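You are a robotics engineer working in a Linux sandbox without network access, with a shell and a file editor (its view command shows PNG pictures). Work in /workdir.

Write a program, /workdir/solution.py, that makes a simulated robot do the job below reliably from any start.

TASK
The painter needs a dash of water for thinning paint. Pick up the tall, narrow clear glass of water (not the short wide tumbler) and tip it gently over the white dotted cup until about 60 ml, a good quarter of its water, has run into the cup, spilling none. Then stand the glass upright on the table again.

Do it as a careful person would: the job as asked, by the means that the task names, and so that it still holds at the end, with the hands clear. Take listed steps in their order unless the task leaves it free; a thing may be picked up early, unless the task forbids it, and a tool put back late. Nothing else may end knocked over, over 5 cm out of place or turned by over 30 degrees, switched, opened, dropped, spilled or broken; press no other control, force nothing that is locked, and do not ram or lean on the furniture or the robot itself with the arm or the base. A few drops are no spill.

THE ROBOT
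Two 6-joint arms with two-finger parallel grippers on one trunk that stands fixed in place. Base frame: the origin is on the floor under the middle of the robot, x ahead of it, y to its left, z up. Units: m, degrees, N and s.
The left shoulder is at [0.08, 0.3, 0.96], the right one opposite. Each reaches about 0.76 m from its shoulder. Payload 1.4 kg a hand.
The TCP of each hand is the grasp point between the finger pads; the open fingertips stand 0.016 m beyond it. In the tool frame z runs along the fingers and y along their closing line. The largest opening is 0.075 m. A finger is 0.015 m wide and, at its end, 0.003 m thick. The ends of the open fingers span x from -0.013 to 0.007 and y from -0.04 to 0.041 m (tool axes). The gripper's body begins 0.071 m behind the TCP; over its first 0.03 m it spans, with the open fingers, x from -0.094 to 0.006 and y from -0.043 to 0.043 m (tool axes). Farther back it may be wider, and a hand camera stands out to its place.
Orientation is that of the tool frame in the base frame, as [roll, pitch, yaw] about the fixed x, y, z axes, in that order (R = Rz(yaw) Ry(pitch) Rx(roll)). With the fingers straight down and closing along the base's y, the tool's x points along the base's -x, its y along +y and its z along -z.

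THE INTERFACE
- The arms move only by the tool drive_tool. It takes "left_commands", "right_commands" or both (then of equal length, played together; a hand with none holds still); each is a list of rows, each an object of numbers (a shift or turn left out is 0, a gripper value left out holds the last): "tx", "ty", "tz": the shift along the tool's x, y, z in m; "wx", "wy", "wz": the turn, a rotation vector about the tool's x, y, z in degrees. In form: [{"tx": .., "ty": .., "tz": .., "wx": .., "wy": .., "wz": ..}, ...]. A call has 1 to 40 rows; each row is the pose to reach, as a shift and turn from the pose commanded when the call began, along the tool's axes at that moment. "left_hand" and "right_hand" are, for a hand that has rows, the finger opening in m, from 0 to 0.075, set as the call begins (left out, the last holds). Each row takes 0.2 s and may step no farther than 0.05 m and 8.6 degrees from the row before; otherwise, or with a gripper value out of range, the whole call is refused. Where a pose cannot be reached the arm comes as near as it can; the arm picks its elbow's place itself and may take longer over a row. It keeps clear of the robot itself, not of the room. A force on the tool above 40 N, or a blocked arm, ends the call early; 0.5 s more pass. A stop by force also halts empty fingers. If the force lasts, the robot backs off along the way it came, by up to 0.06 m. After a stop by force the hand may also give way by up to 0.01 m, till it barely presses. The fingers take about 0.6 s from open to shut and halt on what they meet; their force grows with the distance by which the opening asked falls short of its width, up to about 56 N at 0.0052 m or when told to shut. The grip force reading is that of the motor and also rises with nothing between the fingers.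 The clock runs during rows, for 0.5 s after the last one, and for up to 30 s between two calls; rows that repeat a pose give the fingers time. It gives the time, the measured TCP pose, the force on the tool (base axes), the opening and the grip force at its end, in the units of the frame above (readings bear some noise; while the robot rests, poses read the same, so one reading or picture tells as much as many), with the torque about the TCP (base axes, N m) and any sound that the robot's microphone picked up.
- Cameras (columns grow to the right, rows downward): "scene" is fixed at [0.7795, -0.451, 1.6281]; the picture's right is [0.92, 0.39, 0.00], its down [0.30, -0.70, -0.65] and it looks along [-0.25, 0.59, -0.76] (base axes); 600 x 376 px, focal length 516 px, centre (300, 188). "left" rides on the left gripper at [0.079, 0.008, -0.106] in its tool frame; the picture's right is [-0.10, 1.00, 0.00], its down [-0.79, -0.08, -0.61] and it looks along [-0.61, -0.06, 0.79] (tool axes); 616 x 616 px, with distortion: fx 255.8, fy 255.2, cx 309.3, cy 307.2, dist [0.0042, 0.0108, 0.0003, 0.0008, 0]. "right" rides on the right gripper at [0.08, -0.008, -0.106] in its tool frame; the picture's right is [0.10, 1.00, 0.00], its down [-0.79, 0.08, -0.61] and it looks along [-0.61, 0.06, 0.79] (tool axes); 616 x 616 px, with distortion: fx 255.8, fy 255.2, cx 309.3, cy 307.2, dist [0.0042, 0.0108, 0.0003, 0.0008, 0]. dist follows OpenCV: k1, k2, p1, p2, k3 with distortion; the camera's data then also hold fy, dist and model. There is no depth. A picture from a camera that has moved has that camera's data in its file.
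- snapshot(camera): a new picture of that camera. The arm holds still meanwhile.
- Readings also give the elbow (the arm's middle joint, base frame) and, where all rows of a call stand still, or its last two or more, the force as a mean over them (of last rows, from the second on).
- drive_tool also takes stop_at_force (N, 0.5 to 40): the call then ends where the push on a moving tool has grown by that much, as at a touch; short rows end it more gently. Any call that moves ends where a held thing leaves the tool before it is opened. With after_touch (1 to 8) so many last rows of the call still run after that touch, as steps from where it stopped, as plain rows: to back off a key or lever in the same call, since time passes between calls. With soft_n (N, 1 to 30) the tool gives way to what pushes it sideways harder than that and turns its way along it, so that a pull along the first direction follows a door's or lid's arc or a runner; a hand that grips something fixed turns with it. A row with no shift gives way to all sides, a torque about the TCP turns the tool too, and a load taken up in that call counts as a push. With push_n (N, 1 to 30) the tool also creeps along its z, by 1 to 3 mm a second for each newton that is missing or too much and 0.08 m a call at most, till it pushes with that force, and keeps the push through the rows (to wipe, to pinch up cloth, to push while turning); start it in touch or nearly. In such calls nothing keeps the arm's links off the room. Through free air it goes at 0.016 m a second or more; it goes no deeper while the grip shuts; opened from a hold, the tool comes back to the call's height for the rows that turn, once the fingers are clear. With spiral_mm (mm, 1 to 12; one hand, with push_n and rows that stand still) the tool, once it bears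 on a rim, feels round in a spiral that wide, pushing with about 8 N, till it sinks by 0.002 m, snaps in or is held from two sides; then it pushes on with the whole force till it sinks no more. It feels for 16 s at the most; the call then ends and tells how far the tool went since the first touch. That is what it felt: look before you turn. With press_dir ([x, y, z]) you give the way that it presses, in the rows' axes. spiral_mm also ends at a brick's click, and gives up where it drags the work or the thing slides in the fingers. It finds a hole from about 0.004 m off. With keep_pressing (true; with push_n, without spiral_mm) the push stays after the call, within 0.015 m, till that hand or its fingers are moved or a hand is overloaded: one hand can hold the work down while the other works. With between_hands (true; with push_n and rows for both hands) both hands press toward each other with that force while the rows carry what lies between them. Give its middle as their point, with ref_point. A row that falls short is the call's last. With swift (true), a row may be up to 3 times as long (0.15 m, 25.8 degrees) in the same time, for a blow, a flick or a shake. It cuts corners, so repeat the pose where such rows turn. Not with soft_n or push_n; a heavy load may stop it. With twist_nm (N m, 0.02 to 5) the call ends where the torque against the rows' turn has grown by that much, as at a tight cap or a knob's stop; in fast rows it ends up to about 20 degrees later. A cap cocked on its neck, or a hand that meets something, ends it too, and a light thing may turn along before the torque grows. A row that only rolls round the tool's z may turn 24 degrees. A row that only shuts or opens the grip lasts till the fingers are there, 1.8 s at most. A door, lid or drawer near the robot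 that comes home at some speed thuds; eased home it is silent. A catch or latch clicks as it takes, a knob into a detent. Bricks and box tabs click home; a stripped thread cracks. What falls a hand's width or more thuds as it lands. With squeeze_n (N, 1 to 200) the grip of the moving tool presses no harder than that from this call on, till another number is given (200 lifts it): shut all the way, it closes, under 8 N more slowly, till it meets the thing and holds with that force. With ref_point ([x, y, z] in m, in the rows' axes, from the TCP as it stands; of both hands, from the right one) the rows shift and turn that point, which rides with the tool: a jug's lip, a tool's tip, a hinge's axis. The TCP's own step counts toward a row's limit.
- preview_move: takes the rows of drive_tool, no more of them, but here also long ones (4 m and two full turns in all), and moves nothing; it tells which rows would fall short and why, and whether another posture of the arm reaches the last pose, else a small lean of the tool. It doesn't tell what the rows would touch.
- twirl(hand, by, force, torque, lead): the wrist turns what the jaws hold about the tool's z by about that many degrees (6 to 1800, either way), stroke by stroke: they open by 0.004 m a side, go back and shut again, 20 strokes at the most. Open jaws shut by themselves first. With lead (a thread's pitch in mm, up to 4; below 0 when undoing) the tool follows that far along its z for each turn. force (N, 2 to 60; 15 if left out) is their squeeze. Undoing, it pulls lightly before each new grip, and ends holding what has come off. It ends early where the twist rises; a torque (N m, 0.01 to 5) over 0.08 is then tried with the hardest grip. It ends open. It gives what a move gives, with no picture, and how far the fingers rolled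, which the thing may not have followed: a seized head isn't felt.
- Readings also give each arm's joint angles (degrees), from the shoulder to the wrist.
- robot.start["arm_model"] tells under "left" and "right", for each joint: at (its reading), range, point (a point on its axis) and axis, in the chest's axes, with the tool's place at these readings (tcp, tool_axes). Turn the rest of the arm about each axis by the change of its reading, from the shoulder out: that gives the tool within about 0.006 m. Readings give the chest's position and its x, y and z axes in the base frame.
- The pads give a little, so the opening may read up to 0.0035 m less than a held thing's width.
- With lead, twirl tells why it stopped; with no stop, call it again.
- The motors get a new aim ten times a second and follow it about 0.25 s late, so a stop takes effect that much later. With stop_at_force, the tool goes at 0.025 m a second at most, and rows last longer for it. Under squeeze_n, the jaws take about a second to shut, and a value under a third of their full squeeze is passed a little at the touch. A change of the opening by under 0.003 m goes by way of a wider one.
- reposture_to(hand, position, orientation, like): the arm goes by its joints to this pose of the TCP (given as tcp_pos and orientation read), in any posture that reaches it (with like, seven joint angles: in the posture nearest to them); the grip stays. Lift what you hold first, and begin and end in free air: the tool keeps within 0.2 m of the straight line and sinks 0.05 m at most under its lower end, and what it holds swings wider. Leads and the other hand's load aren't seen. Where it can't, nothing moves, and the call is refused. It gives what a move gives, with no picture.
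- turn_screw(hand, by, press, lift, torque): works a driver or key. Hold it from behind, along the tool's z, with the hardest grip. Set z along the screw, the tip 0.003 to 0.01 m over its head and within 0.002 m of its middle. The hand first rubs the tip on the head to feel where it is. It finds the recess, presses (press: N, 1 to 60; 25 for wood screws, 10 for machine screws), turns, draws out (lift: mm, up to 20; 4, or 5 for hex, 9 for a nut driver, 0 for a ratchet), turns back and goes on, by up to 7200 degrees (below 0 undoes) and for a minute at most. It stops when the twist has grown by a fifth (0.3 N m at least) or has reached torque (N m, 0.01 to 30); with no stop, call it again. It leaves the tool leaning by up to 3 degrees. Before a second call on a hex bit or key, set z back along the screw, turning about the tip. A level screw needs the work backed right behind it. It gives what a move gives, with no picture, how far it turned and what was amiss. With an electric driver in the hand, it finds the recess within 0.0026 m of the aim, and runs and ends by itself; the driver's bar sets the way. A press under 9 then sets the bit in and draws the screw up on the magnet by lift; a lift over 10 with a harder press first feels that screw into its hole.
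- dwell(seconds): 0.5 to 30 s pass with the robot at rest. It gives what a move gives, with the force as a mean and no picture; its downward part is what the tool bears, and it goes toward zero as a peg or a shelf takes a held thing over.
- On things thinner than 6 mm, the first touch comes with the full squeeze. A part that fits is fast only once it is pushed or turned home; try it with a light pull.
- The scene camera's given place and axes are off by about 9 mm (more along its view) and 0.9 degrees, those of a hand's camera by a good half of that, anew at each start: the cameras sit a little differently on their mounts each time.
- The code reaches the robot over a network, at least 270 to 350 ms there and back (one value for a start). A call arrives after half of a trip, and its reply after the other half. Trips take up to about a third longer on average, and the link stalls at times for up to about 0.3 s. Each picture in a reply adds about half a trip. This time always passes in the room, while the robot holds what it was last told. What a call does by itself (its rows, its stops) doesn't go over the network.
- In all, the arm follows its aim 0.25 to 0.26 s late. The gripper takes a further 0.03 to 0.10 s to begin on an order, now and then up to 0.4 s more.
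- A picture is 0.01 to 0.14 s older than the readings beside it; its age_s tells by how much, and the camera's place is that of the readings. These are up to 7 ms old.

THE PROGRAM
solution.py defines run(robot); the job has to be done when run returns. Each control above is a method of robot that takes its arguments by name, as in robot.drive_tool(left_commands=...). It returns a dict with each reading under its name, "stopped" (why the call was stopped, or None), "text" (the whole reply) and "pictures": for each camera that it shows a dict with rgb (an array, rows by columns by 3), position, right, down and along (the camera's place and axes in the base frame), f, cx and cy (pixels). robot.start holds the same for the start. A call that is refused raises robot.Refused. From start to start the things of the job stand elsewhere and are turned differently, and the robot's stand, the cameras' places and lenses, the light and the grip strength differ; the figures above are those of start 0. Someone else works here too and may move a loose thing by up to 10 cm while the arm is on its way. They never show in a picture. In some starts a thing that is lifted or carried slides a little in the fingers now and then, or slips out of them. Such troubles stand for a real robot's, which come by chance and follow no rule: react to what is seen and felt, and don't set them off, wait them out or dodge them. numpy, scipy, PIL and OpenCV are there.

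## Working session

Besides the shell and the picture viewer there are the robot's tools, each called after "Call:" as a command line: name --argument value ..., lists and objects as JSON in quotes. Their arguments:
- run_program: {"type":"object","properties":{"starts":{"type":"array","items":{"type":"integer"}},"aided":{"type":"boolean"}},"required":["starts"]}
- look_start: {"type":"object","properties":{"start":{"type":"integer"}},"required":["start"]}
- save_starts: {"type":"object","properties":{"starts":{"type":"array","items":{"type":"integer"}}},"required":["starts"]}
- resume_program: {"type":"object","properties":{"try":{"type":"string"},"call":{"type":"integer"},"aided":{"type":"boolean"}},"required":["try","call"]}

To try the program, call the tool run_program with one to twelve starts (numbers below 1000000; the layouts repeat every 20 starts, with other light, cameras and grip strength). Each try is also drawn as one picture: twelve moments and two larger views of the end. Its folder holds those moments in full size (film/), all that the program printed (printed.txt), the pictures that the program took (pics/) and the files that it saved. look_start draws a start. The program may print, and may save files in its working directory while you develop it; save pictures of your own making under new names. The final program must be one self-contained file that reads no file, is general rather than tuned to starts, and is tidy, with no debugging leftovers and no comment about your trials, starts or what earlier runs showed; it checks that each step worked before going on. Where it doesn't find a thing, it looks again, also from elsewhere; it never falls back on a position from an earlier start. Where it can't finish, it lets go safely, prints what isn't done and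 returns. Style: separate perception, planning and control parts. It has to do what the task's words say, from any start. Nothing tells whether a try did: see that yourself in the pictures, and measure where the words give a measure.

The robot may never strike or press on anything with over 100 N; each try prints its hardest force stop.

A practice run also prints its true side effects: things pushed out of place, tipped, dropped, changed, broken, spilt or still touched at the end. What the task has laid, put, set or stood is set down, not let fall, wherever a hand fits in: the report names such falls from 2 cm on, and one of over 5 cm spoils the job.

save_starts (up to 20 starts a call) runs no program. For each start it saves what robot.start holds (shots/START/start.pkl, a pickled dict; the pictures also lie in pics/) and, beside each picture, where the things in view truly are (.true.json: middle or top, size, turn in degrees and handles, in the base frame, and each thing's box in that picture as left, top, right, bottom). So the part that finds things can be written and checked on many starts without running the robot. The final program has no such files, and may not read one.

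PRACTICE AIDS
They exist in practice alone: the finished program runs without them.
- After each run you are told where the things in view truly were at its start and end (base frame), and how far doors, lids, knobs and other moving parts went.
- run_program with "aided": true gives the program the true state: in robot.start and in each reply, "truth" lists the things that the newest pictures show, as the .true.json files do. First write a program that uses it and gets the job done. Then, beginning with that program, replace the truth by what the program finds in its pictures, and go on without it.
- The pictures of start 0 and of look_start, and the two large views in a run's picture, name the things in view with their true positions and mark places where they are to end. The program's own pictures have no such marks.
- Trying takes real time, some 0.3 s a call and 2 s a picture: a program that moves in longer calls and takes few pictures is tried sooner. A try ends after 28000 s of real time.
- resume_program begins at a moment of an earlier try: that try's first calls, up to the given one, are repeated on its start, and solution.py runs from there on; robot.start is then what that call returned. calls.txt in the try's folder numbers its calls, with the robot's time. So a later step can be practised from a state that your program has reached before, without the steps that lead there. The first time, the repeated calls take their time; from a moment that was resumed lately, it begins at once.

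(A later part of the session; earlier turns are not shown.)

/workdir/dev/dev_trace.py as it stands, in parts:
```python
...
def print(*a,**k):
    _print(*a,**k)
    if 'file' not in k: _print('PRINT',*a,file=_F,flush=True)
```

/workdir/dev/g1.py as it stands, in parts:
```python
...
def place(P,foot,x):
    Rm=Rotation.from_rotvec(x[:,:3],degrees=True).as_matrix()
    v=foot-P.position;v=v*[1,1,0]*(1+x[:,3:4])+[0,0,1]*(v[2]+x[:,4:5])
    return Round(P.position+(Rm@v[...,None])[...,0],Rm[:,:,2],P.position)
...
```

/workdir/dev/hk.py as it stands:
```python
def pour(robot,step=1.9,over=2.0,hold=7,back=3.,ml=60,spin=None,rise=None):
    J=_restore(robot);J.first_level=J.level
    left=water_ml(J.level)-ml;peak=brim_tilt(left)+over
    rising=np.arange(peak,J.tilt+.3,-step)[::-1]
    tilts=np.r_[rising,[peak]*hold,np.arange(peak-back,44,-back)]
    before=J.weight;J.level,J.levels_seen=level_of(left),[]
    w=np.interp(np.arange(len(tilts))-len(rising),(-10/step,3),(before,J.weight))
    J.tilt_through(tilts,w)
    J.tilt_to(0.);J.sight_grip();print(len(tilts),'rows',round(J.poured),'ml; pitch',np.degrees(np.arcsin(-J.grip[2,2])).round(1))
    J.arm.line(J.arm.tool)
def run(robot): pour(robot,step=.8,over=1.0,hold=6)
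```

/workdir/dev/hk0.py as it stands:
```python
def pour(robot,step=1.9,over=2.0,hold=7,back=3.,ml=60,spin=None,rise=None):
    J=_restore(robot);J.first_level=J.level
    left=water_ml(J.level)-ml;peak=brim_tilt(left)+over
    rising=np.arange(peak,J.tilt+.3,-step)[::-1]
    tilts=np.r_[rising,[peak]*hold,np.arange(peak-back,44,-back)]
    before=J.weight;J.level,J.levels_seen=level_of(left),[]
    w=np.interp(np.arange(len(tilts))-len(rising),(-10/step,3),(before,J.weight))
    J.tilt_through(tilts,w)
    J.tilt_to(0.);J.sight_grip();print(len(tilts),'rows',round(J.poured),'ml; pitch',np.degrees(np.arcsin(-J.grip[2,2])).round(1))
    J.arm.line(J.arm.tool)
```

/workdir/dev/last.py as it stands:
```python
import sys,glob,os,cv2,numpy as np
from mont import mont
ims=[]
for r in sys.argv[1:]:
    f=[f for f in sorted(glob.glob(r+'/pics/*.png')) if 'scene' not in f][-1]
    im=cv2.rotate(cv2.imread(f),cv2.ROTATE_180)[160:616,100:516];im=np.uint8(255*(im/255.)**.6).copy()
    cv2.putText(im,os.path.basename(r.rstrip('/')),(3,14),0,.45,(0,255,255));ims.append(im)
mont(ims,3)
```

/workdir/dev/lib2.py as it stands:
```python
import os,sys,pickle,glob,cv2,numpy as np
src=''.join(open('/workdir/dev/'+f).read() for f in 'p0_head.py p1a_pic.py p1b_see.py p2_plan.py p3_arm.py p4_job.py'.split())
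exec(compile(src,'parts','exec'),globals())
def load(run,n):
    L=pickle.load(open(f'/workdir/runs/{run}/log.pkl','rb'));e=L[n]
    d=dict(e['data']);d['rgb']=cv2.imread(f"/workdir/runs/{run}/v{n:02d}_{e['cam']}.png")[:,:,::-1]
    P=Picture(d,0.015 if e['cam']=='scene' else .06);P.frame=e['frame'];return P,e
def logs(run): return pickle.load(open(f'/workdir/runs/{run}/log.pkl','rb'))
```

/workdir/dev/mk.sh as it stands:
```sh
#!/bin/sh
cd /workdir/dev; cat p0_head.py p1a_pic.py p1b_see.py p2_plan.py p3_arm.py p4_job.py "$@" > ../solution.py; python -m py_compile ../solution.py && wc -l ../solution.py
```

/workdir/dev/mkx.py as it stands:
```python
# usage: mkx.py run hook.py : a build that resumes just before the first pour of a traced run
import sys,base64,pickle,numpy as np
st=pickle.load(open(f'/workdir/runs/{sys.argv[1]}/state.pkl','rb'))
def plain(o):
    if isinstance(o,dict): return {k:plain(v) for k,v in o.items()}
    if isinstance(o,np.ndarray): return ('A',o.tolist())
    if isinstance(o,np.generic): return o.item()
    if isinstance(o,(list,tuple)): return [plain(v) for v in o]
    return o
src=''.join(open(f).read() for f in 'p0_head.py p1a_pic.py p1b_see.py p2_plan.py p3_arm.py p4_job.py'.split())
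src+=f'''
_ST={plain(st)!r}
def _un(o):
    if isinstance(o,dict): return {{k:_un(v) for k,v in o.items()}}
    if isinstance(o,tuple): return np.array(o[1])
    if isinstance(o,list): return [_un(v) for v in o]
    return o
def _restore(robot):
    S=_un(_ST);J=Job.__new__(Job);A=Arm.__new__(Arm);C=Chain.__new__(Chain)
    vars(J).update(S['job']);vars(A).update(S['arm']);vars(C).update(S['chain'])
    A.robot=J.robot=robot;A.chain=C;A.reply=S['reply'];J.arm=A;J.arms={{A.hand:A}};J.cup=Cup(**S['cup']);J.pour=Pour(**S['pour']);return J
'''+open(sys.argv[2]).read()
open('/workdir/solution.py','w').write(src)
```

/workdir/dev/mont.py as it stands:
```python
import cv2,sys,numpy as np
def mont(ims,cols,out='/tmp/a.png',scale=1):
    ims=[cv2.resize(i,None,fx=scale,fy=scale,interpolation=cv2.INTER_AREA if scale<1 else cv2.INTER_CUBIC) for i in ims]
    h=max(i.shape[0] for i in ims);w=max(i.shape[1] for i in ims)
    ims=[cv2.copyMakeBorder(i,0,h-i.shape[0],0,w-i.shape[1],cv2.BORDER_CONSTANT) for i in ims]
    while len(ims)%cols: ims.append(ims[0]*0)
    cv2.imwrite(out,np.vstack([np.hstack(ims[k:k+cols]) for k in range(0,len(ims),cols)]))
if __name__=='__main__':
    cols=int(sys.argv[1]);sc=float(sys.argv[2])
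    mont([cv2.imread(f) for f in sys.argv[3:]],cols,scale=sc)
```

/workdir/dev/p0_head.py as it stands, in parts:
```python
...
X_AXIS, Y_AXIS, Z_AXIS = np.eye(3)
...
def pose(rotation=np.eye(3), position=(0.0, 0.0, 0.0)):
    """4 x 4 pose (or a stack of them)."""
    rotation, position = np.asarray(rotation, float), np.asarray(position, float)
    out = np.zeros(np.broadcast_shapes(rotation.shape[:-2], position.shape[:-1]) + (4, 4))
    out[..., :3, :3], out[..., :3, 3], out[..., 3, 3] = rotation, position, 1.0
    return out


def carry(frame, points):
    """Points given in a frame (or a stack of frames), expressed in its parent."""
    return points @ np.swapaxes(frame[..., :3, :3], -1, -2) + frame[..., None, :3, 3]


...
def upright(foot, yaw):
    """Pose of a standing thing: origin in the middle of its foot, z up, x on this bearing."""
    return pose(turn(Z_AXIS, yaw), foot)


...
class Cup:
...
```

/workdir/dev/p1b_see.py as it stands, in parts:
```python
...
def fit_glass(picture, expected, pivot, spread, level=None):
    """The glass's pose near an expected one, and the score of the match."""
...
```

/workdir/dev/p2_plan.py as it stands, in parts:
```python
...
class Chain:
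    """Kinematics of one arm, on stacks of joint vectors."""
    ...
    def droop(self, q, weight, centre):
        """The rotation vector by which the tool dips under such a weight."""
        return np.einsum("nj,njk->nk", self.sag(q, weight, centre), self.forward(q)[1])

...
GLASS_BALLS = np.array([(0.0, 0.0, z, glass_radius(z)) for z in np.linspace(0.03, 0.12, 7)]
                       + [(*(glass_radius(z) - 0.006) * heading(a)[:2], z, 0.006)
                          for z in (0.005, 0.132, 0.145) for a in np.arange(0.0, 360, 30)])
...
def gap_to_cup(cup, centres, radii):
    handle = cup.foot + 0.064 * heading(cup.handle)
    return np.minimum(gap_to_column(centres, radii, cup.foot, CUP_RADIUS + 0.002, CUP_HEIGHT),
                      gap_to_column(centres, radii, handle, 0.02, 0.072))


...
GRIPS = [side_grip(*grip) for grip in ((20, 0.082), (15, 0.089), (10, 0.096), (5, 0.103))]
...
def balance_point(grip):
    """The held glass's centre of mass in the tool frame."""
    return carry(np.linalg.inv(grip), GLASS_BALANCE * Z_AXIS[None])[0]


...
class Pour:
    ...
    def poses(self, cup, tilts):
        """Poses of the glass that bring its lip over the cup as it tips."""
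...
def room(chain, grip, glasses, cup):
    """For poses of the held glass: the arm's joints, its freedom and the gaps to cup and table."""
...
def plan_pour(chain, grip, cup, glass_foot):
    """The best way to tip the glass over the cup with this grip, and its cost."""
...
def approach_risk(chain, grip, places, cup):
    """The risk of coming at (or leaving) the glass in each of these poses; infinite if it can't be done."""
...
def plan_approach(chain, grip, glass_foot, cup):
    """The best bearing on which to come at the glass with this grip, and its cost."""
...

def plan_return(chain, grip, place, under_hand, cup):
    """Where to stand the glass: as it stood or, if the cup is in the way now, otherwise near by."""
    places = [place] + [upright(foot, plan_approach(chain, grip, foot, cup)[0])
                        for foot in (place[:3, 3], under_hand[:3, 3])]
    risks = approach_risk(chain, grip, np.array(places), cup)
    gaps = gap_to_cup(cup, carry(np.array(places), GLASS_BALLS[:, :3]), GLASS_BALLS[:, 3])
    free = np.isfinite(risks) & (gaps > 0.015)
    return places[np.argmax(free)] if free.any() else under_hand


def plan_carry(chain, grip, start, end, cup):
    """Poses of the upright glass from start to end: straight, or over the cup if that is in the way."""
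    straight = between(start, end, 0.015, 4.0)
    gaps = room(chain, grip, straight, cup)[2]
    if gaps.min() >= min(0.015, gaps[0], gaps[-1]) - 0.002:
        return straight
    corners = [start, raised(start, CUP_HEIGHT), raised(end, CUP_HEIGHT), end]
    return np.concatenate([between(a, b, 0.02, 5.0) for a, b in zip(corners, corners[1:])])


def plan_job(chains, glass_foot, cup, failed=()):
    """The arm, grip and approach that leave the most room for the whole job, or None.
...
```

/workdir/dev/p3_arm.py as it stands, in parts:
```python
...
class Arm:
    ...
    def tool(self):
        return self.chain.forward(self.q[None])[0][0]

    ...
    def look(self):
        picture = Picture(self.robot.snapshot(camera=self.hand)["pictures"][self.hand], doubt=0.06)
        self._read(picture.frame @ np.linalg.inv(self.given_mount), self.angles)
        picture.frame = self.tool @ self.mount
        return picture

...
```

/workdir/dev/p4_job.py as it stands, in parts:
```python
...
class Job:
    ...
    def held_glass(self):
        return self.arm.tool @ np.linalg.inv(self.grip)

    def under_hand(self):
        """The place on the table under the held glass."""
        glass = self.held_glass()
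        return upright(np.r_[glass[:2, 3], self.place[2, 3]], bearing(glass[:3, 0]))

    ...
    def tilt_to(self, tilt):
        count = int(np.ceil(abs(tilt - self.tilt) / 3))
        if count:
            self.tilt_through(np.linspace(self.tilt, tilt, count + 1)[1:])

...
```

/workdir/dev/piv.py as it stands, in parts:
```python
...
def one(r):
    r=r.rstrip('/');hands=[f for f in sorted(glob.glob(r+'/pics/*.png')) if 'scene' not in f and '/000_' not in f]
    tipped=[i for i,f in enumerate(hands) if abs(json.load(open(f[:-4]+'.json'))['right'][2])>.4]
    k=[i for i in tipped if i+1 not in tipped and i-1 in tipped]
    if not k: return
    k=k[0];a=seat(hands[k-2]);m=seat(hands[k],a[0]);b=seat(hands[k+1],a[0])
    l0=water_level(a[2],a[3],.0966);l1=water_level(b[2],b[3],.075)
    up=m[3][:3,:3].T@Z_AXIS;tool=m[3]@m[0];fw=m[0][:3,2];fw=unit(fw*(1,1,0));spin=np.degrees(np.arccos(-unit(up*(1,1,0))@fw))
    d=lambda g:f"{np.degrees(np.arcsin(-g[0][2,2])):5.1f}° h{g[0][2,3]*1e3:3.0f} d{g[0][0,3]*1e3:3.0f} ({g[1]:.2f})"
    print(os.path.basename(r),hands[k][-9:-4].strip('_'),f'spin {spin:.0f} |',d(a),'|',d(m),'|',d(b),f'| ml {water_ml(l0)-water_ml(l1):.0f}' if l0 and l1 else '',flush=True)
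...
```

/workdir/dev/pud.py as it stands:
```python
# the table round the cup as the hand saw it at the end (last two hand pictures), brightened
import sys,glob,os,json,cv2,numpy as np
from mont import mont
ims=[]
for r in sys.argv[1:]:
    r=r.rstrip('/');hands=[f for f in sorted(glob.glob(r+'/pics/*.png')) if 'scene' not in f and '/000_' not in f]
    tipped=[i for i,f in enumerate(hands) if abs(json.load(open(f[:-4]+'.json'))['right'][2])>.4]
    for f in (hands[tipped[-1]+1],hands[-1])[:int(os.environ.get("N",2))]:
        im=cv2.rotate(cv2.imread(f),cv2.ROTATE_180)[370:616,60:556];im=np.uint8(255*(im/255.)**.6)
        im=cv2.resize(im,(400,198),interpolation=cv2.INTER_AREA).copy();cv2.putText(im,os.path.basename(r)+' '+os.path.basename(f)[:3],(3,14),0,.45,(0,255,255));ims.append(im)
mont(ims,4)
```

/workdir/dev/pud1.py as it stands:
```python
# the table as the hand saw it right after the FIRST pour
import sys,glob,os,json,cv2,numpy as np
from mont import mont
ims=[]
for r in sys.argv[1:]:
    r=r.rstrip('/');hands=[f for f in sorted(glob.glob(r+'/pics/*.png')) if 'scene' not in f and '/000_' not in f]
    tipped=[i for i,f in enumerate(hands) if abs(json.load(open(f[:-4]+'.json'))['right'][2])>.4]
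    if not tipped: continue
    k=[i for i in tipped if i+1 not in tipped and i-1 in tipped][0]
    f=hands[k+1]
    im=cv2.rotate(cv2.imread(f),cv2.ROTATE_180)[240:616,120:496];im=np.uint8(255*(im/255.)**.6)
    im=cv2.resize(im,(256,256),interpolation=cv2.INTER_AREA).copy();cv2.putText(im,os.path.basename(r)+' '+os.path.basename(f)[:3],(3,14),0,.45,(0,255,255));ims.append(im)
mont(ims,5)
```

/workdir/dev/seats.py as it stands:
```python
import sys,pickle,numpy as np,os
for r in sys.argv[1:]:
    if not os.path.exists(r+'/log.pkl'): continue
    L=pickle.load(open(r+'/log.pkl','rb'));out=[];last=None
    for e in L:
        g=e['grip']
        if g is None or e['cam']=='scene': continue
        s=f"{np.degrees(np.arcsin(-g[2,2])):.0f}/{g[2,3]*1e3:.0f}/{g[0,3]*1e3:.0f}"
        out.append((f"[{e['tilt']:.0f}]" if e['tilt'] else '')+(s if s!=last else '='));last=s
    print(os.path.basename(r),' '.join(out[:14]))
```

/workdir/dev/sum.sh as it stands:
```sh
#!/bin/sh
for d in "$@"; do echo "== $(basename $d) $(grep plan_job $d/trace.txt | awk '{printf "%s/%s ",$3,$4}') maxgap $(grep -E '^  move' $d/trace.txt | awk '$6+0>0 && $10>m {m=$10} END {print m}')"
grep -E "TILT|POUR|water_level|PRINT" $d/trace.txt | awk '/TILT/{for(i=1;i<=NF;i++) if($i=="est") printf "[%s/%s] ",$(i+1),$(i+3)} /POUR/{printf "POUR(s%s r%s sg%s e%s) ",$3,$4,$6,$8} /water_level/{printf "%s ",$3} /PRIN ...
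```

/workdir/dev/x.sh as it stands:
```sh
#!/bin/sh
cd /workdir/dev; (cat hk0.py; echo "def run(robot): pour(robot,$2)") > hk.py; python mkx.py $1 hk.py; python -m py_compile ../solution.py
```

```bash
cd /workdir/dev; ./sum.sh ../runs/043_*; grep -vE "scene|find_cup|mount|water_level" ../runs/043_start2000/trace.txt | sed -n 3,30p | cut -c1-150; python pud1.py ../runs/043_*
```

```text
== 043_start1016 right/h0.082  maxgap 6.9
96.6 96.6 95.1 [35.4/35] [51.9/52] POUR(s-60 r0.056 sg36 e0.0) [40.6/40] 74.3 74.5 74.4 | About 61 ml have left the glass.| 
20/82/1 20/81/1 = [35]= [52]= = = =
== 043_start1018 left/h0.096  maxgap 6.6
96.0 97.4 96.7 [35.2/35] [52.3/52] POUR(s-50 r0.045 sg35 e0.0) [40.8/41] 75.1 73.5 74.0 | About 62 ml have left the glass.| 
10/97/0 = = [35]11/97/1 [52]11/98/1 = = =
== 043_start2000 left/h0.096  maxgap 7.2
96.4 96.0 96.9 [35.0/35] [52.2/53] POUR(s-50 r0.045 sg35 e0.0) [40.6/41] 74.5 74.4 74.4 | About 61 ml have left the glass.| 
10/96/1 = = [35]11/96/1 [52]= = = =
== 043_start2002 left/h0.082 left/h0.082  maxgap 7.3
96.2 | Trouble: the glass has slid in the fingers.| 96.0 96.2 96.1 [35.6/35] [52.3/52] POUR(s-60 r0.056 sg33 e0.0) [40.9/39] 73.4 72.7 73.0 | About 63 ml have left the glass.| 
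20/81/0 20/80/1 17/131/12 20/81/-0 20/80/-0 21/81/0 [35]22/81/3 [52]= = 25/82/2 =
== 043_start2003 left/h0.082  maxgap 7.0
96.3 96.5 96.6 [35.4/35] [52.2/52] POUR(s-60 r0.056 sg32 e0.0) [40.5/39] 73.7 74.2 74.0 | About 62 ml have left the glass.| 
20/83/-0 20/83/0 = [35]21/90/-0 [52]= = 27/93/-2 =
== 043_start2009 left/h0.082  maxgap 7.4
95.8 96.2 96.5 [34.9/34] [51.9/51] POUR(s-60 r0.056 sg37 e0.0) [40.8/40] 78.0 77.8 [34.7/33] [51.9/51] POUR(s-60 r0.056 sg36 e0.71) [40.8/40] 74.2 73.6 73.6 | About 62 ml have left the glass.| 
21/81/-1 20/81/-1 21/81/-0 [35]= [52]= = = [35]= [52]= = = =
approach
    plan_job 0.64 left h0.096 yaw -14 cost 7.1
  move 14 t 13.2 W 0.0 gap 4 ang 0.5 sag 0.0 err -1,-2,0 dq 2,1,0,-2,1,3 w 0.0749   
    find_glass 0.46 738,-8,760
  pic 2 left off 0,0,0,0,0,0 tall 728,-18,835 0 dott 614,138,798 0
    fit_glass 0.55 s0.56 d -9,-7,-17 lean [3.2 4.1] tilt 5.2 foot 722,-18,744
  move 7 t 23.8 W 0.0 gap 3 ang 0.6 sag 0.0 err 0,1,-2 dq -1,2,0,-1,0,-4 w 0.0749   
  pic 3 left off 0,-1,-2,-26,19,-44 tall 728,-18,835 0 dott 614,138,798 0
    fit_glass 0.47 s0.48 d 2,-2,-1 lean [-0.1  1.1] tilt 1.1 foot 745,-9,761
  move 4 t 29.9 W 0.0 gap 6 ang 0.6 sag 0.0 err 0,3,-1 dq -2,-3,1,7,1,0 w 0.0749   
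  pic 4 left off 0,-1,-2,-27,6,-54 tall 728,-18,835 0 dott 614,138,798 0
    fit_glass 0.55 s0.55 d 0,-1,1 lean [0.3 0.4] tilt 0.5 foot 743,-14,762
  move 5 t 34.8 W 0.0 gap 2 ang 0.6 sag 0.0 err -1,0,-8 dq 0,8,-10,14,-1,2 w 0.0749   
  pic 5 left off 0,-1,-2,-28,3,-57 tall 728,-18,835 0 dott 614,138,798 0
    fit_glass 0.43 s0.44 d -2,-1,-7 lean [1.5 0.2] tilt 1.5 foot 739,-15,756
  move 1 t 39.4 W 0.0 gap 13 ang 1.2 sag 0.0 err 1,0,2 dq -1,-3,10,-17,-3,2 w 0.0749   
  pic 6 left off 0,-1,-2,-31,7,-58 tall 728,-18,835 0 dott 614,138,798 0
    fit_glass 0.57 s0.58 d 4,-1,9 lean [-0.5  0.4] tilt 0.6 foot 746,-16,767
  move 1 t 43.7 W 0.0 gap 5 ang 0.6 sag 0.0 err 1,-1,2 dq 0,4,-11,7,0,0 w 0.0749   
  pic 7 left off 0,-1,-3,-32,7,-60 tall 728,-18,835 0 dott 614,138,798 0
    fit_glass 0.49 s0.49 d 1,-1,0 lean [-0.2  0.2] tilt 0.3 foot 747,-17,767
pick_up
  pic 8 left off 0,-1,-3,-32,8,-60 tall 728,-18,835 0 dott 614,138,798 0
    fit_glass 0.50 s0.50 d 0,0,0 lean [-0.6  0.2] tilt 0.6 foot 747,-17,767
  move 16 t 56.8 W 5.0 gap 35 ang 6.4 sag 8.6 err -2,-1,-2 dq 3,0,2,1,4,-2 w 0.062   
  pic 9 left off 0,-1,-3,-32,8,-60 tall 658,0,863 1 dott 614,138,798 0
    fit_glass 0.46 s0.46 d -1,0,0 lean [-0.1  0.3] tilt 0.4 foot 671,2,796
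take_aimTraceback (most recent call last):
  File "/workdir/dev/pud1.py", line 9, in <module>
    k=[i for i in tipped if i+1 not in tipped and i-1 in tipped][0]
      ~~~~~~~~~~~~~~~~~~~~~~~~~~~~~~~~~~~~~~~~~~~~~~~~~~~~~~~~~~^^^
IndexError: list index out of range
```

View /tmp/a.png

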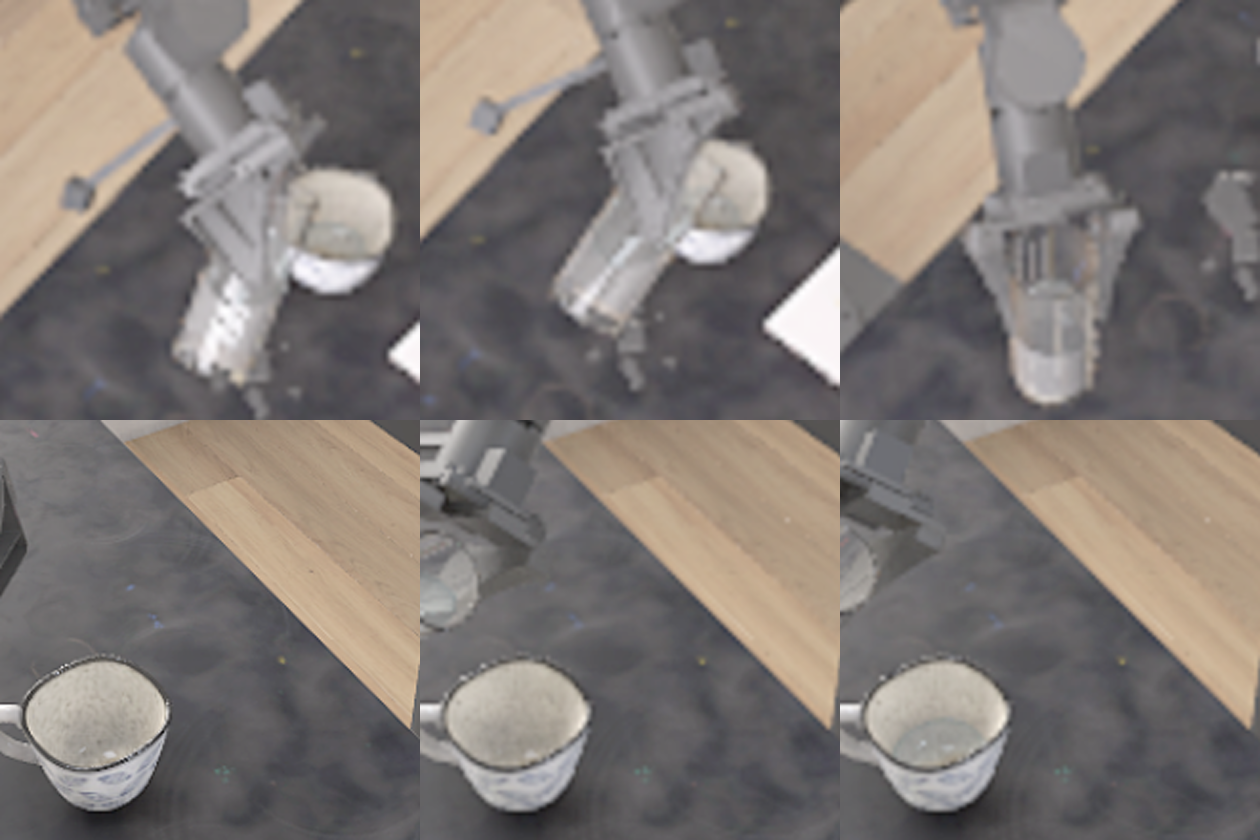

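```bash
cd /workdir/dev; sed -i "s/\[2\])>\.4\]/[2])>.3]/" verify.py pud.py pud1.py piv.py; python - <<'E'
s=open('p2_plan.py').read()
a=s.index('def plan_return');b=s.index('def plan_carry')
s=s[:a]+'''def plan_return(chain, grip, place, under_hand, cup):
    """Where to stand the glass: as near to where it stood as the arm's reach and the cup allow."""
    places = np.array([place @ pose(position=-back * X_AXIS) for back in (0.0, 0.01, 0.02, 0.03)]
                      + [upright(foot, plan_approach(chain, grip, foot, cup)[0])
                         for foot in (place[:3, 3], under_hand[:3, 3])])
    cost = (approach_risk(chain, grip, places, cup)
            + 120 * np.linalg.norm(places[:, :3, 3] - place[:3, 3], axis=1))
    cost[gap_to_cup(cup, carry(places, GLASS_BALLS[:, :3]), GLASS_BALLS[:, 3]) < 0.015] = np.inf
    return places[np.argmin(cost)] if np.isfinite(cost.min()) else under_hand


'''+s[b:]
open('p2_plan.py','w').write(s)
E
python pud1.py ../runs/043_*; cat > ad6.py <<'E'
exec(open('/workdir/dev/lib2.py').read())
L=pickle.load(open('lay.pkl','rb'))
s,foot,cf,h=L[0];chains={h:Chain(s,h) for h in('left','right')}
foot=np.array([.738,-.008,.76]);cup=Cup(cf+(.01,.01,0),-88.)
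for hand,ch in chains.items():
  for g in GRIPS:
    yaw,c=plan_approach(ch,g,foot,cup);pour,c2=plan_pour(ch,g,cup,foot)
    q,fr,cg,tg=room(ch,g,pour.poses(cup,(0,20,40,56,62,68,76)),cup)
    print(hand,g[2,3],f'{c:.1f} {c2:.1f}',pour.spin,round(pour.direction),fr.round(),np.linalg.norm(ch.droop(q,5.04,balance_point(g)),axis=1).max().round(1),round(cg.min()*1e3))
ch=chains['left'];g=GRIPS[2];pl=upright((.747,-.017,.767),-14.)
print(plan_return(ch,g,pl,upright((.58,.02,.767),10.),cup)[:3,3])
for n in range(20):
    s,foot,cf,h=L[n];cup=Cup(cf,h);chains={h:Chain(s,h) for h in('left','right')};p=plan_job(chains,foot,cup);ch=chains[p.hand];pl=upright(foot,p.yaw)
    u=plan_pour(ch,p.grip,cup,foot)[0].poses(cup,[0.])[0];u[2,3]=.76
    print(n,round(np.linalg.norm(plan_return(ch,p.grip,pl,u,cup)[:3,3]-foot)*1e3),end=' | ')
E
OMP_NUM_THREADS=1 python ad6.py
```

```text
left 0.082 inf 3.6 -60 75 [38. 53. 62. 53. 50. 45. 40.] 9.3 24
left 0.089 8.7 3.9 -60 60 [49. 63. 71. 63. 60. 56. 50.] 9.2 24
left 0.096 5.1 4.3 -50 65 [33. 45. 62. 56. 53. 49. 45.] 9.1 18
left 0.103 4.0 5.8 -50 65 [31. 41. 57. 56. 52. 49. 44.] 9.5 19
right 0.082 inf inf 50 33 [37. 38. -1. -1. -1. -1. -1.] 7.6 20
right 0.089 1.0 6.6 -70 108 [54. 49. 42. 32. 27. 25. 21.] 10.2 12
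right 0.096 0.3 8.1 -70 108 [54. 54. 47. 39. 35. 33. 29.] 10.4 13
right 0.103 0.2 9.0 -60 113 [47. 46. 41. 34. 31. 28. 24.] 10.5 17
[ 0.72759409 -0.01216156  0.767     ]
0 0 | 1 0 | 2 0 | 3 0 | 4 0 | 5 0 | 6 0 | 7 0 | 8 0 | 9 0 | 10 0 | 11 0 | 12 0 | 13 0 | 14 0 | 15 0 | 16 0 | 17 0 | 18 0 | 19 0 | 
```

View /tmp/a.png

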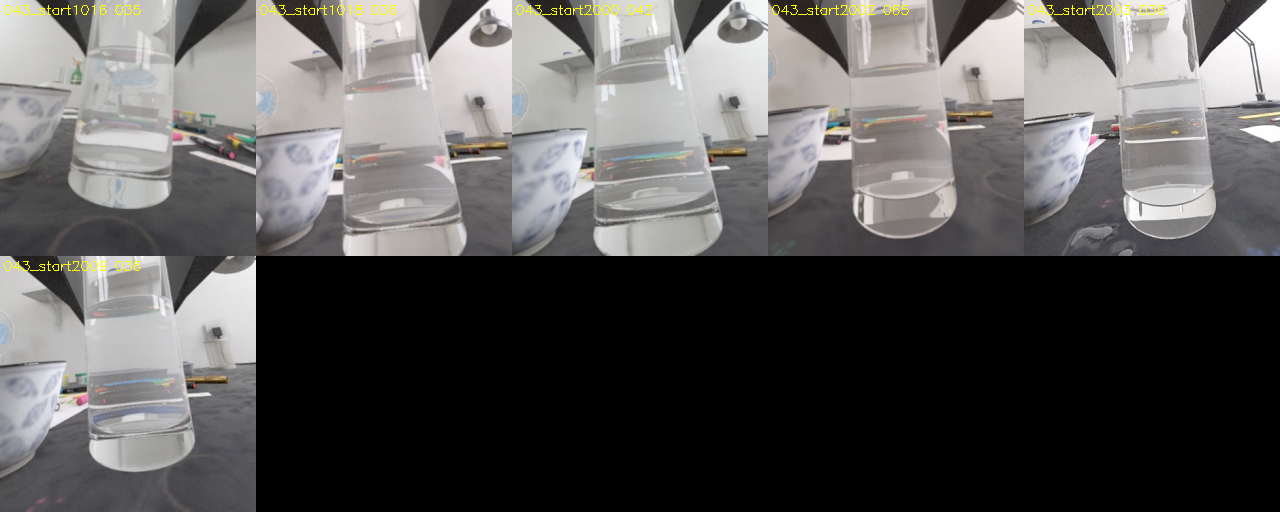

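```bash
cd /workdir/dev; ls ../runs/043_start2003/pics | grep png | tr '\n' ' '; python - <<'E'
import cv2,numpy as np,glob
ims=[]
for r,n in (('043_start2003','036'),('037_start1006','038'),('043_start2002','065')):
    im=cv2.rotate(cv2.imread(f'/workdir/runs/{r}/pics/{n}_left.png'),cv2.ROTATE_180)[170:616,130:400]
    ims.append(cv2.resize(np.uint8(255*(im/255.)**.55),(420,694),interpolation=cv2.INTER_CUBIC))
cv2.imwrite('/tmp/a.png',np.hstack(ims))
E
grep -E "move|fit_glass|fit_cup" ../runs/043_start2003/trace.txt | sed -n 13,26p | cut -c1-170
```

```text
000_left.png 000_right.png 000_scene.png 003_scene.png 006_scene.png 007_left.png 010_left.png 013_left.png 016_left.png 018_left.png 021_left.png 022_scene.png 025_left.png 026_scene.png 029_left.png 032_left.png 036_left.png 040_left.png 043_left.png 047_left.png     fit_glass 0.56 s0.57 d 1,0,-7 lean [-0.6 -0. ] tilt 0.6 foot 477,40,786
  move 12 t 67.9 W 5.0 gap 32 ang 6.5 sag 8.4 err -1,-1,-2 dq 0,3,-2,5,-5,1 w 0.0609  TILT want 35.0 est 35.4 true 35 
    fit_glass 0.58 s0.58 d 0,0,0 lean [ 0. -0.] tilt 35.5 foot 455,5,824
    fit_cup 0.65 d 3,-3,-4
  move 6 t 74.8 W 5.0 gap 31 ang 5.8 sag 7.9 err -1,0,-3 dq 0,3,1,-1,0,1 w 0.0609  TILT want 52.0 est 52.2 true 52 
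    fit_glass 0.59 s0.59 d 0,0,0 lean [0. 0.] tilt 52.3 foot 461,6,844
    fit_cup 0.57 d 0,0,-1
  move 27 t 86.5 W 4.4 gap 31 ang 5.7 sag 7.3 err -2,1,-7 dq 3,6,2,0,8,-5 w 0.0609  TILT want 52.0 est 40.5 true 39 
  move 14 t 91.4 W 4.4 gap 25 ang 5.5 sag 6.8 err -1,2,-5 dq -2,3,0,8,-4,-1 w 0.0609   
    fit_glass 0.51 s0.55 d 3,0,-2 lean [-5.8 -0.3] tilt 4.9 foot 487,35,784
  move 13 t 99.4 W 4.4 gap 35 ang 6.2 sag 8.2 err -2,-2,-4 dq 2,4,-3,5,-1,1 w 0.0609   
    fit_glass 0.54 s0.54 d 1,0,-1 lean [-0.5 -0.1] tilt 0.1 foot 515,-153,793
  move 14 t 106.2 W 0.0 gap 14 ang 1.1 sag 0.0 err 1,0,0 dq -1,0,0,-2,-2,-1 w 0.0609   
    fit_glass 0.51 s0.51 d 0,0,0 lean [ 0.  -0.1] tilt 0.1 foot 518,-152,767
```

View /tmp/a.png

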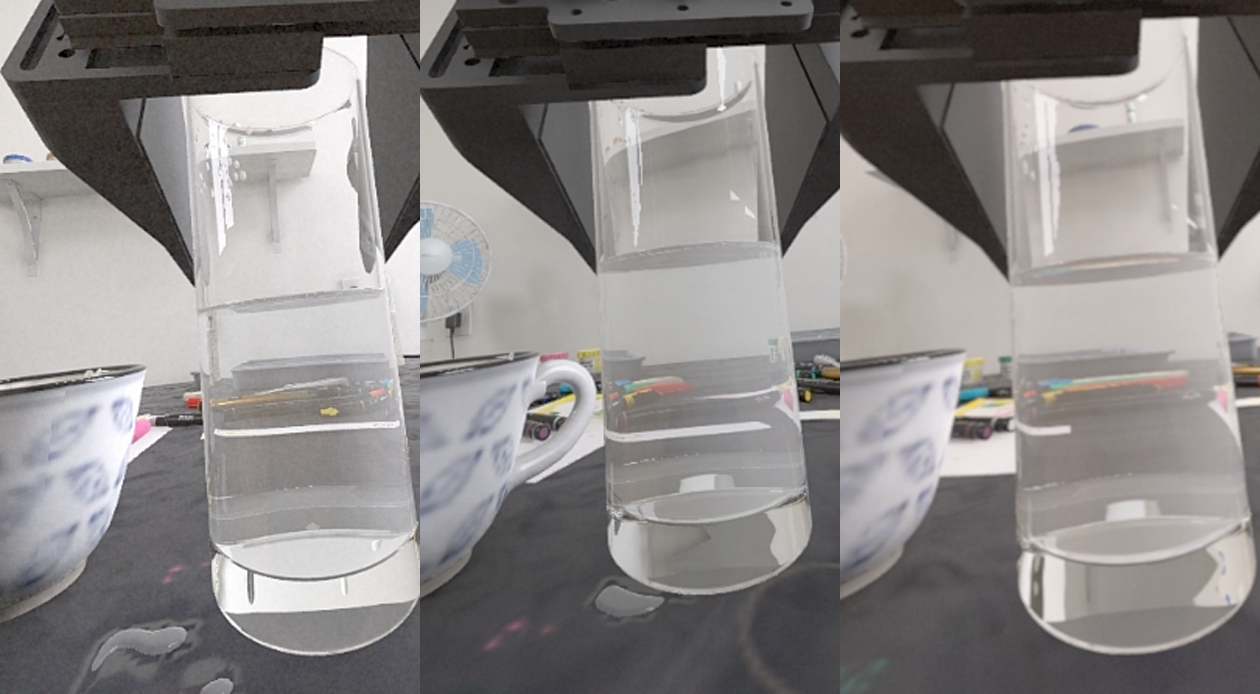

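```bash
cd /workdir/dev; sed -n 22,26p ../runs/043_start2003/calls.txt | tr '\n' ';'; sed -i 's/np.arange(peak-back,44,-back)/np.arange(peak-back,40,-back)/; s/(-10\/step,3)/(-9.5\/step,3)/; s/J.tilt+.3/J.tilt+.5/; s/    J.arm.line(J.arm.tool)//' hk0.py; ./x.sh 043_start2003 ""
```

```text
22 68.3 s snapshot;23 74.8 s drive_tool;24 75.1 s snapshot;25 86.5 s drive_tool;26 91.4 s drive_tool;
```

Call:
resume_program --try "043_start2003" --call 24

```text
start 2003: the program ran to its end; ended at 89 s after 3 calls; force stops 0; side effects: brush jar is still touched; picture: runs/044_start2003/film.png
truly, at the start (base frame, m): tall glass middle [0.526, -0.151, 0.835], turned -123.0 degrees; dotted coffee cup middle [0.543, 0.15, 0.798], turned -105.0 degrees; painting table top [0.82, 0.2, 0.76], turned -90.0 degrees; title card middle [0.675, -0.375, 0.762], its own corners [[0.635, -0.313, 0.76], [0.639, -0.44, 0.76], [0.715, -0.437, 0.76], [0.711, -0.31, 0.76]], 100% lying open; eraser middle [0.7, -0.27, 0.766], turned -164.0 degrees; daisy sketch card middle [0.69, -0.185, 0.762], its own corners [[0.641, -0.144, 0.76], [0.634, -0.217, 0.76], [0.739, -0.226, 0.76], [0.745, -0.153, 0.76]], 100% lying open; plum paint marker middle [0.744, 0.263, 0.767], turned -125.0 degrees; white paint marker middle [0.758, 0.249, 0.768], turned -155.0 degrees; plum marker cap middle [0.763, 0.307, 0.769], turned -126.0 degrees; ink pad middle [0.71, -0.525, 0.768], turned -90.0 degrees; white marker cap middle [0.775, 0.294, 0.769], turned -155.0 degrees; blank watercolour card middle [0.7, 0.535, 0.761], its own corners [[0.645, 0.568, 0.76], [0.65, 0.495, 0.76], [0.755, 0.502, 0.76], [0.75, 0.576, 0.76]], 100% lying open; stained backing sheet middle [0.776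, 0.23, 0.76], its own corners [[0.666, 0.335, 0.76], [0.644, 0.155, 0.761], [0.887, 0.125, 0.761], [0.909, 0.306, 0.76]], 100% lying open; drawing pencil middle [0.79, -0.33, 0.764], turned -78.0 degrees; dark blue marker cap middle [0.792, 0.378, 0.767], turned -37.0 degrees; pink marker cap middle [0.778, 0.161, 0.768], turned 147.0 degrees
truly, at the end (base frame, m): tall glass middle [0.49, 0.032, 0.851], turned -79.0 degrees; dotted coffee cup middle [0.543, 0.15, 0.798], turned -105.0 degrees; painting table top [0.82, 0.2, 0.76], turned -90.0 degrees; paper test strip middle [0.762, 0.019, 0.761], its own corners [[0.749, 0.098, 0.76], [0.754, -0.06, 0.76], [0.776, -0.059, 0.76], [0.77, 0.098, 0.76]], 100% lying open; daisy sketch card middle [0.69, -0.185, 0.762], its own corners [[0.641, -0.144, 0.76], [0.634, -0.217, 0.76], [0.739, -0.226, 0.76], [0.745, -0.153, 0.76]], 100% lying open; pink marker cap middle [0.778, 0.161, 0.768], turned 147.0 degrees; pink paint marker middle [0.806, 0.111, 0.766], turned -110.0 degrees; plum paint marker middle [0.744, 0.263, 0.767], turned -125.0 degrees; white paint marker middle [0.758, 0.249, 0.768], turned -155.0 degrees; yellow paint marker middle [0.843, 0.056, 0.767], turned -123.0 degrees; stained backing sheet middle [0.776, 0.23, 0.76], its own corners [[0.666, 0.335, 0.76], [0.644, 0.155, 0.761], [0.887, 0.125, 0.761], [0.909, 0.306, 0.76]], 100% lying open; orange paint marker middle [0.848, 0.006, 0.767], turned -123.0 degrees; eraser middle [0.7, -0.27, 0.766], turned -164.0 degrees; red paint marker middle [0.875, 0.075, 0.767], turned -126.0 degrees; gold marker cap middle [0.852, -0.096, 0.768], turned -124.0 degrees; orange marker cap middle [0.874, 0.047, 0.767], turned -123.0 degrees
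27 rows 64 ml; pitch 26.2
```

```bash
cd /workdir/dev; python last.py ../runs/044_*; cp /tmp/a.png /tmp/l44.png; cat > hk.py <<'E'
def run(robot):
    J=_restore(robot);J.arm.EASING=(1.2,);out=[]
    for t in (56,60,64,67,71,66,60,50,35,0):
        J.tilt_to(float(t));p=J.arm.look();g,s=fit_glass(p,J.held_glass(),J.arm.tool[:3,3],(.004,.002,.006,1.2,4,0));G=np.linalg.inv(g)@J.arm.tool
        out.append(f"{t}: {np.degrees(np.arcsin(-G[2,2])):.1f}/{G[2,3]*1e3:.0f}")
    print(' '.join(out))
E
python mkx.py 043_start2003 hk.py
```

```text
(no output)
```

Call:
resume_program --try "043_start2003" --call 24

```text
start 2003: the program ran to its end; ended at 119 s after 20 calls; force stops 0; side effects: brush jar is still touched; picture: runs/045_start2003/film.png
truly, at the start (base frame, m): tall glass middle [0.526, -0.151, 0.835], turned -123.0 degrees; dotted coffee cup middle [0.543, 0.15, 0.798], turned -105.0 degrees; painting table top [0.82, 0.2, 0.76], turned -90.0 degrees; title card middle [0.675, -0.375, 0.762], its own corners [[0.635, -0.313, 0.76], [0.639, -0.44, 0.76], [0.715, -0.437, 0.76], [0.711, -0.31, 0.76]], 100% lying open; eraser middle [0.7, -0.27, 0.766], turned -164.0 degrees; daisy sketch card middle [0.69, -0.185, 0.762], its own corners [[0.641, -0.144, 0.76], [0.634, -0.217, 0.76], [0.739, -0.226, 0.76], [0.745, -0.153, 0.76]], 100% lying open; plum paint marker middle [0.744, 0.263, 0.767], turned -125.0 degrees; white paint marker middle [0.758, 0.249, 0.768], turned -155.0 degrees; plum marker cap middle [0.763, 0.307, 0.769], turned -126.0 degrees; ink pad middle [0.71, -0.525, 0.768], turned -90.0 degrees; white marker cap middle [0.775, 0.294, 0.769], turned -155.0 degrees; blank watercolour card middle [0.7, 0.535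, 0.761], its own corners [[0.645, 0.568, 0.76], [0.65, 0.495, 0.76], [0.755, 0.502, 0.76], [0.75, 0.576, 0.76]], 100% lying open; stained backing sheet middle [0.776, 0.23, 0.76], its own corners [[0.666, 0.335, 0.76], [0.644, 0.155, 0.761], [0.887, 0.125, 0.761], [0.909, 0.306, 0.76]], 100% lying open; drawing pencil middle [0.79, -0.33, 0.764], turned -78.0 degrees; dark blue marker cap middle [0.792, 0.378, 0.767], turned -37.0 degrees; pink marker cap middle [0.778, 0.161, 0.768], turned 147.0 degrees
truly, at the end (base frame, m): tall glass middle [0.489, 0.032, 0.856], turned -79.0 degrees; dotted coffee cup middle [0.543, 0.15, 0.798], turned -105.0 degrees; painting table top [0.82, 0.2, 0.76], turned -90.0 degrees; paper test strip middle [0.762, 0.019, 0.761], its own corners [[0.749, 0.098, 0.76], [0.754, -0.06, 0.76], [0.776, -0.059, 0.76], [0.77, 0.098, 0.76]], 100% lying open; daisy sketch card middle [0.69, -0.185, 0.762], its own corners [[0.641, -0.144, 0.76], [0.634, -0.217, 0.76], [0.739, -0.226, 0.76], [0.745, -0.153, 0.76]], 100% lying open; pink marker cap middle [0.778, 0.161, 0.768], turned 147.0 degrees; pink paint marker middle [0.806, 0.111, 0.766], turned -110.0 degrees; plum paint marker middle [0.744, 0.263, 0.767], turned -125.0 degrees; white paint marker middle [0.758, 0.249, 0.768], turned -155.0 degrees; yellow paint marker middle [0.843, 0.056, 0.767], turned -123.0 degrees; stained backing sheet middle [0.776, 0.23, 0.76], its own corners [[0.666, 0.335, 0.76], [0.644, 0.155, 0.761], [0.887, 0.125, 0.761], [0.909, 0.306, 0.76]], 100% lying open; orange paint marker middle [0.848, 0.006, 0.767], turned -123.0 degrees; eraser middle [0.7, -0.27, 0.766], turned -164.0 degrees; red paint marker middle [0.875, 0.075, 0.767], turned -126.0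 degrees; gold marker cap middle [0.852, -0.096, 0.768], turned -124.0 degrees; orange marker cap middle [0.874, 0.047, 0.767], turned -123.0 degrees
56: 20.4/90 60: 20.5/90 64: 20.9/90 67: 20.9/90 71: 20.9/90 66: 20.9/90 60: 20.5/90 50: 23.3/90 35: 23.3/90 0: 23.5/91
```

```bash
cd /workdir/dev; python - <<'E'
import cv2,numpy as np,glob
from mont import mont
fs=[f for f in sorted(glob.glob('../runs/045_start2003/pics/*_left.png'))][-10:];ims=[]
for f,t in zip(fs,(56,60,64,67,71,66,60,50,35,0)):
    if t in (56,60,35): continue
    im=cv2.rotate(cv2.imread(f),cv2.ROTATE_180)[150:616,60:440];im=cv2.resize(np.uint8(255*(im/255.)**.6),(320,392)).copy();cv2.putText(im,str(t),(3,20),0,.7,(0,255,255),2);ims.append(im)
l=cv2.imread('/tmp/l44.png')[:,:416];ims.append(cv2.resize(l,(320,392)))
mont(ims,4)
E
```

```text
(no output)
```

View /tmp/a.png

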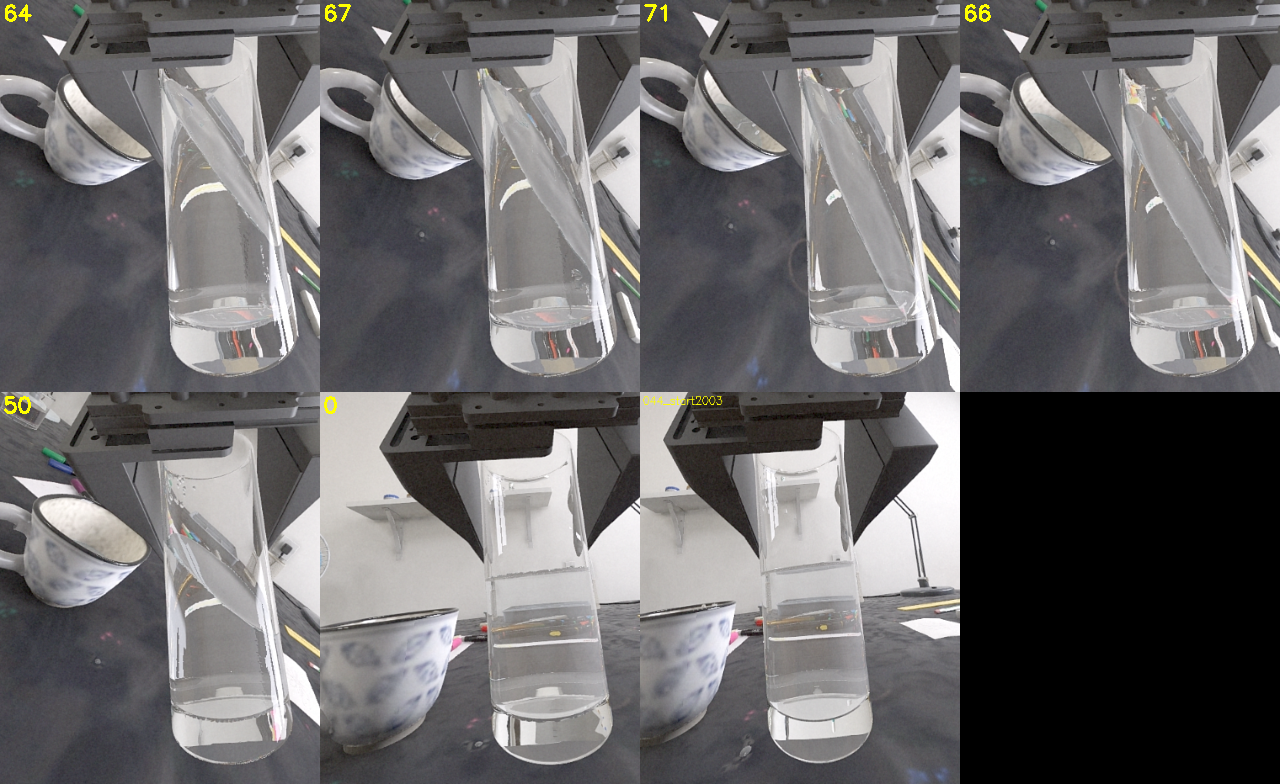

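```bash
cd /workdir/dev; ./mk.sh; diff final_v2.py ../solution.py | grep '^>' ; awk 'length>110' ../solution.py | wc -l; python -m pyflakes ../solution.py 2>&1 | head; grep -nE "open\(|pickle|truth|start [0-9]|trial" ../solution.py; cp ../solution.py final_v3.py; md5sum ../solution.py
```

```text
1275 ../solution.py
>     return pose(turn(Y_AXIS, 90.0 + pitch), (0.001, 0.0, height))
> HIGHEST_GRIP = 0.113      # any higher, the glass has slid down
> LEAST_STREAM_GAP = 0.029  # any nearer, a small slide would bring a finger into the stream
> def stream_gap(grip, spin):
>     """How far from the slanting upper edge of the fingers the water leaves the glass."""
>     lip = GLASS_RIM_RADIUS * heading(-spin) + GLASS_HEIGHT * Z_AXIS
>     corner, edge = FINGER[-2], unit(FINGER[-1] - FINGER[-2])
>     return (carry(np.linalg.inv(grip), lip[None])[0] - corner) @ np.cross(Y_AXIS, edge)
> 
> 
> def strain(freedom):
>     """The cost of nearing a joint limit or the stretched elbow, where small errors grow large."""
>     return 3 * shortfall(freedom, 35.0) + 8 * shortfall(freedom, 25.0)
> 
> 
>     cost = (8 * shortfall(cup_gap, 0.03) + shortfall(cup_gap, 0.2) + strain(freedom)
>              for side in (-1, 1) for swing in range(-45, 46, 15) for spin in (50, 60, 70)
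>             + strain(freedom) + np.abs(q[:, 4] - 90) / 100 + 4 * excess_droop(chain, q, grip))
>     risk[(freedom < 14) | (cup_gap < 0.006) | (table_gap < 0.008)] = np.inf
>     gaps = np.array([stream_gap(grip, pour.spin) for pour in pours])
>     cost = (risk.reshape(len(pours), -1).max(1) + 5 * way + 14 * shortfall(gaps, 0.0355)
>             + [30 * pour.rise + (70 - abs(pour.spin)) / 15 for pour in pours])
>     cost[gaps < LEAST_STREAM_GAP] = np.inf
>     risk = 6 * shortfall(cup_gap, 0.05) + strain(freedom)
>     risk[~reached | (freedom < 14) | (cup_gap < 0.008)] = np.inf
>     """Where to stand the glass: as near to where it stood as the arm's reach and the cup allow."""
>     places = np.array([place @ pose(position=-back * X_AXIS) for back in (0.0, 0.01, 0.02, 0.03)]
>                       + [upright(foot, plan_approach(chain, grip, foot, cup)[0])
>                          for foot in (place[:3, 3], under_hand[:3, 3])])
>     cost = (approach_risk(chain, grip, places, cup)
>             + 120 * np.linalg.norm(places[:, :3, 3] - place[:3, 3], axis=1))
>     cost[gap_to_cup(cup, carry(places, GLASS_BALLS[:, :3]), GLASS_BALLS[:, 3]) < 0.015] = np.inf
>     return places[np.argmin(cost)] if np.isfinite(cost.min()) else under_hand
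> def plan_job(chains, glass_foot, cup, failed=()):
>     """The arm, grip and approach that leave the most room for the whole job, or None.
> 
>     Plans like those that have failed count as worse.
>     """
>                 cost += sum(0.5 + (plan.grip is grip) for plan in failed if plan.hand == hand)
>     LEAST_FREEDOM = 10.0  # nearer to a limit or to the stretched elbow, the arm strays
>         least = min(self.LEAST_FREEDOM, self.chain.freedom(self.q[None])[0] - 2)
>         if not reached.all() or self.chain.freedom(path).min() < least:
>     WATER_LAG = ((10.0, 60.0), (1.4, 2.0))  # by helping: degrees that the water lags behind the tilt
>         self.tilt_error = 0.0     # degrees by which a pour has shown the tilt to be overrated
>         self.failed = []          # plans with which the fingers did not get round the glass
>         plan = plan_job({hand: arm.chain for hand, arm in self.arms.items()}, foot, self.cup, self.failed)
>         self.failed.append(plan)  # until it has worked
>         self.failed.pop()
>             raise Halt("there is no safe way to pour with this grip")
>             if slid > 0.008 or stream_gap(self.grip, self.pour.spin) < LEAST_STREAM_GAP:
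>         peak = brim_tilt(left) + np.interp(WANTED_ML - self.poured, *self.WATER_LAG) + self.tilt_error
>         if self.sight_grip()[1] < 0.002:  # if the glass has slid, a miss tells nothing of the arm
>             self.tilt_error += min(0.7 * (brim_tilt(left) - brim_tilt(water_ml(self.level))), 1.5)
0
python3.13: No module named pyflakes
79693904287f85f91f78c803ed5cf33b  ../solution.py
```

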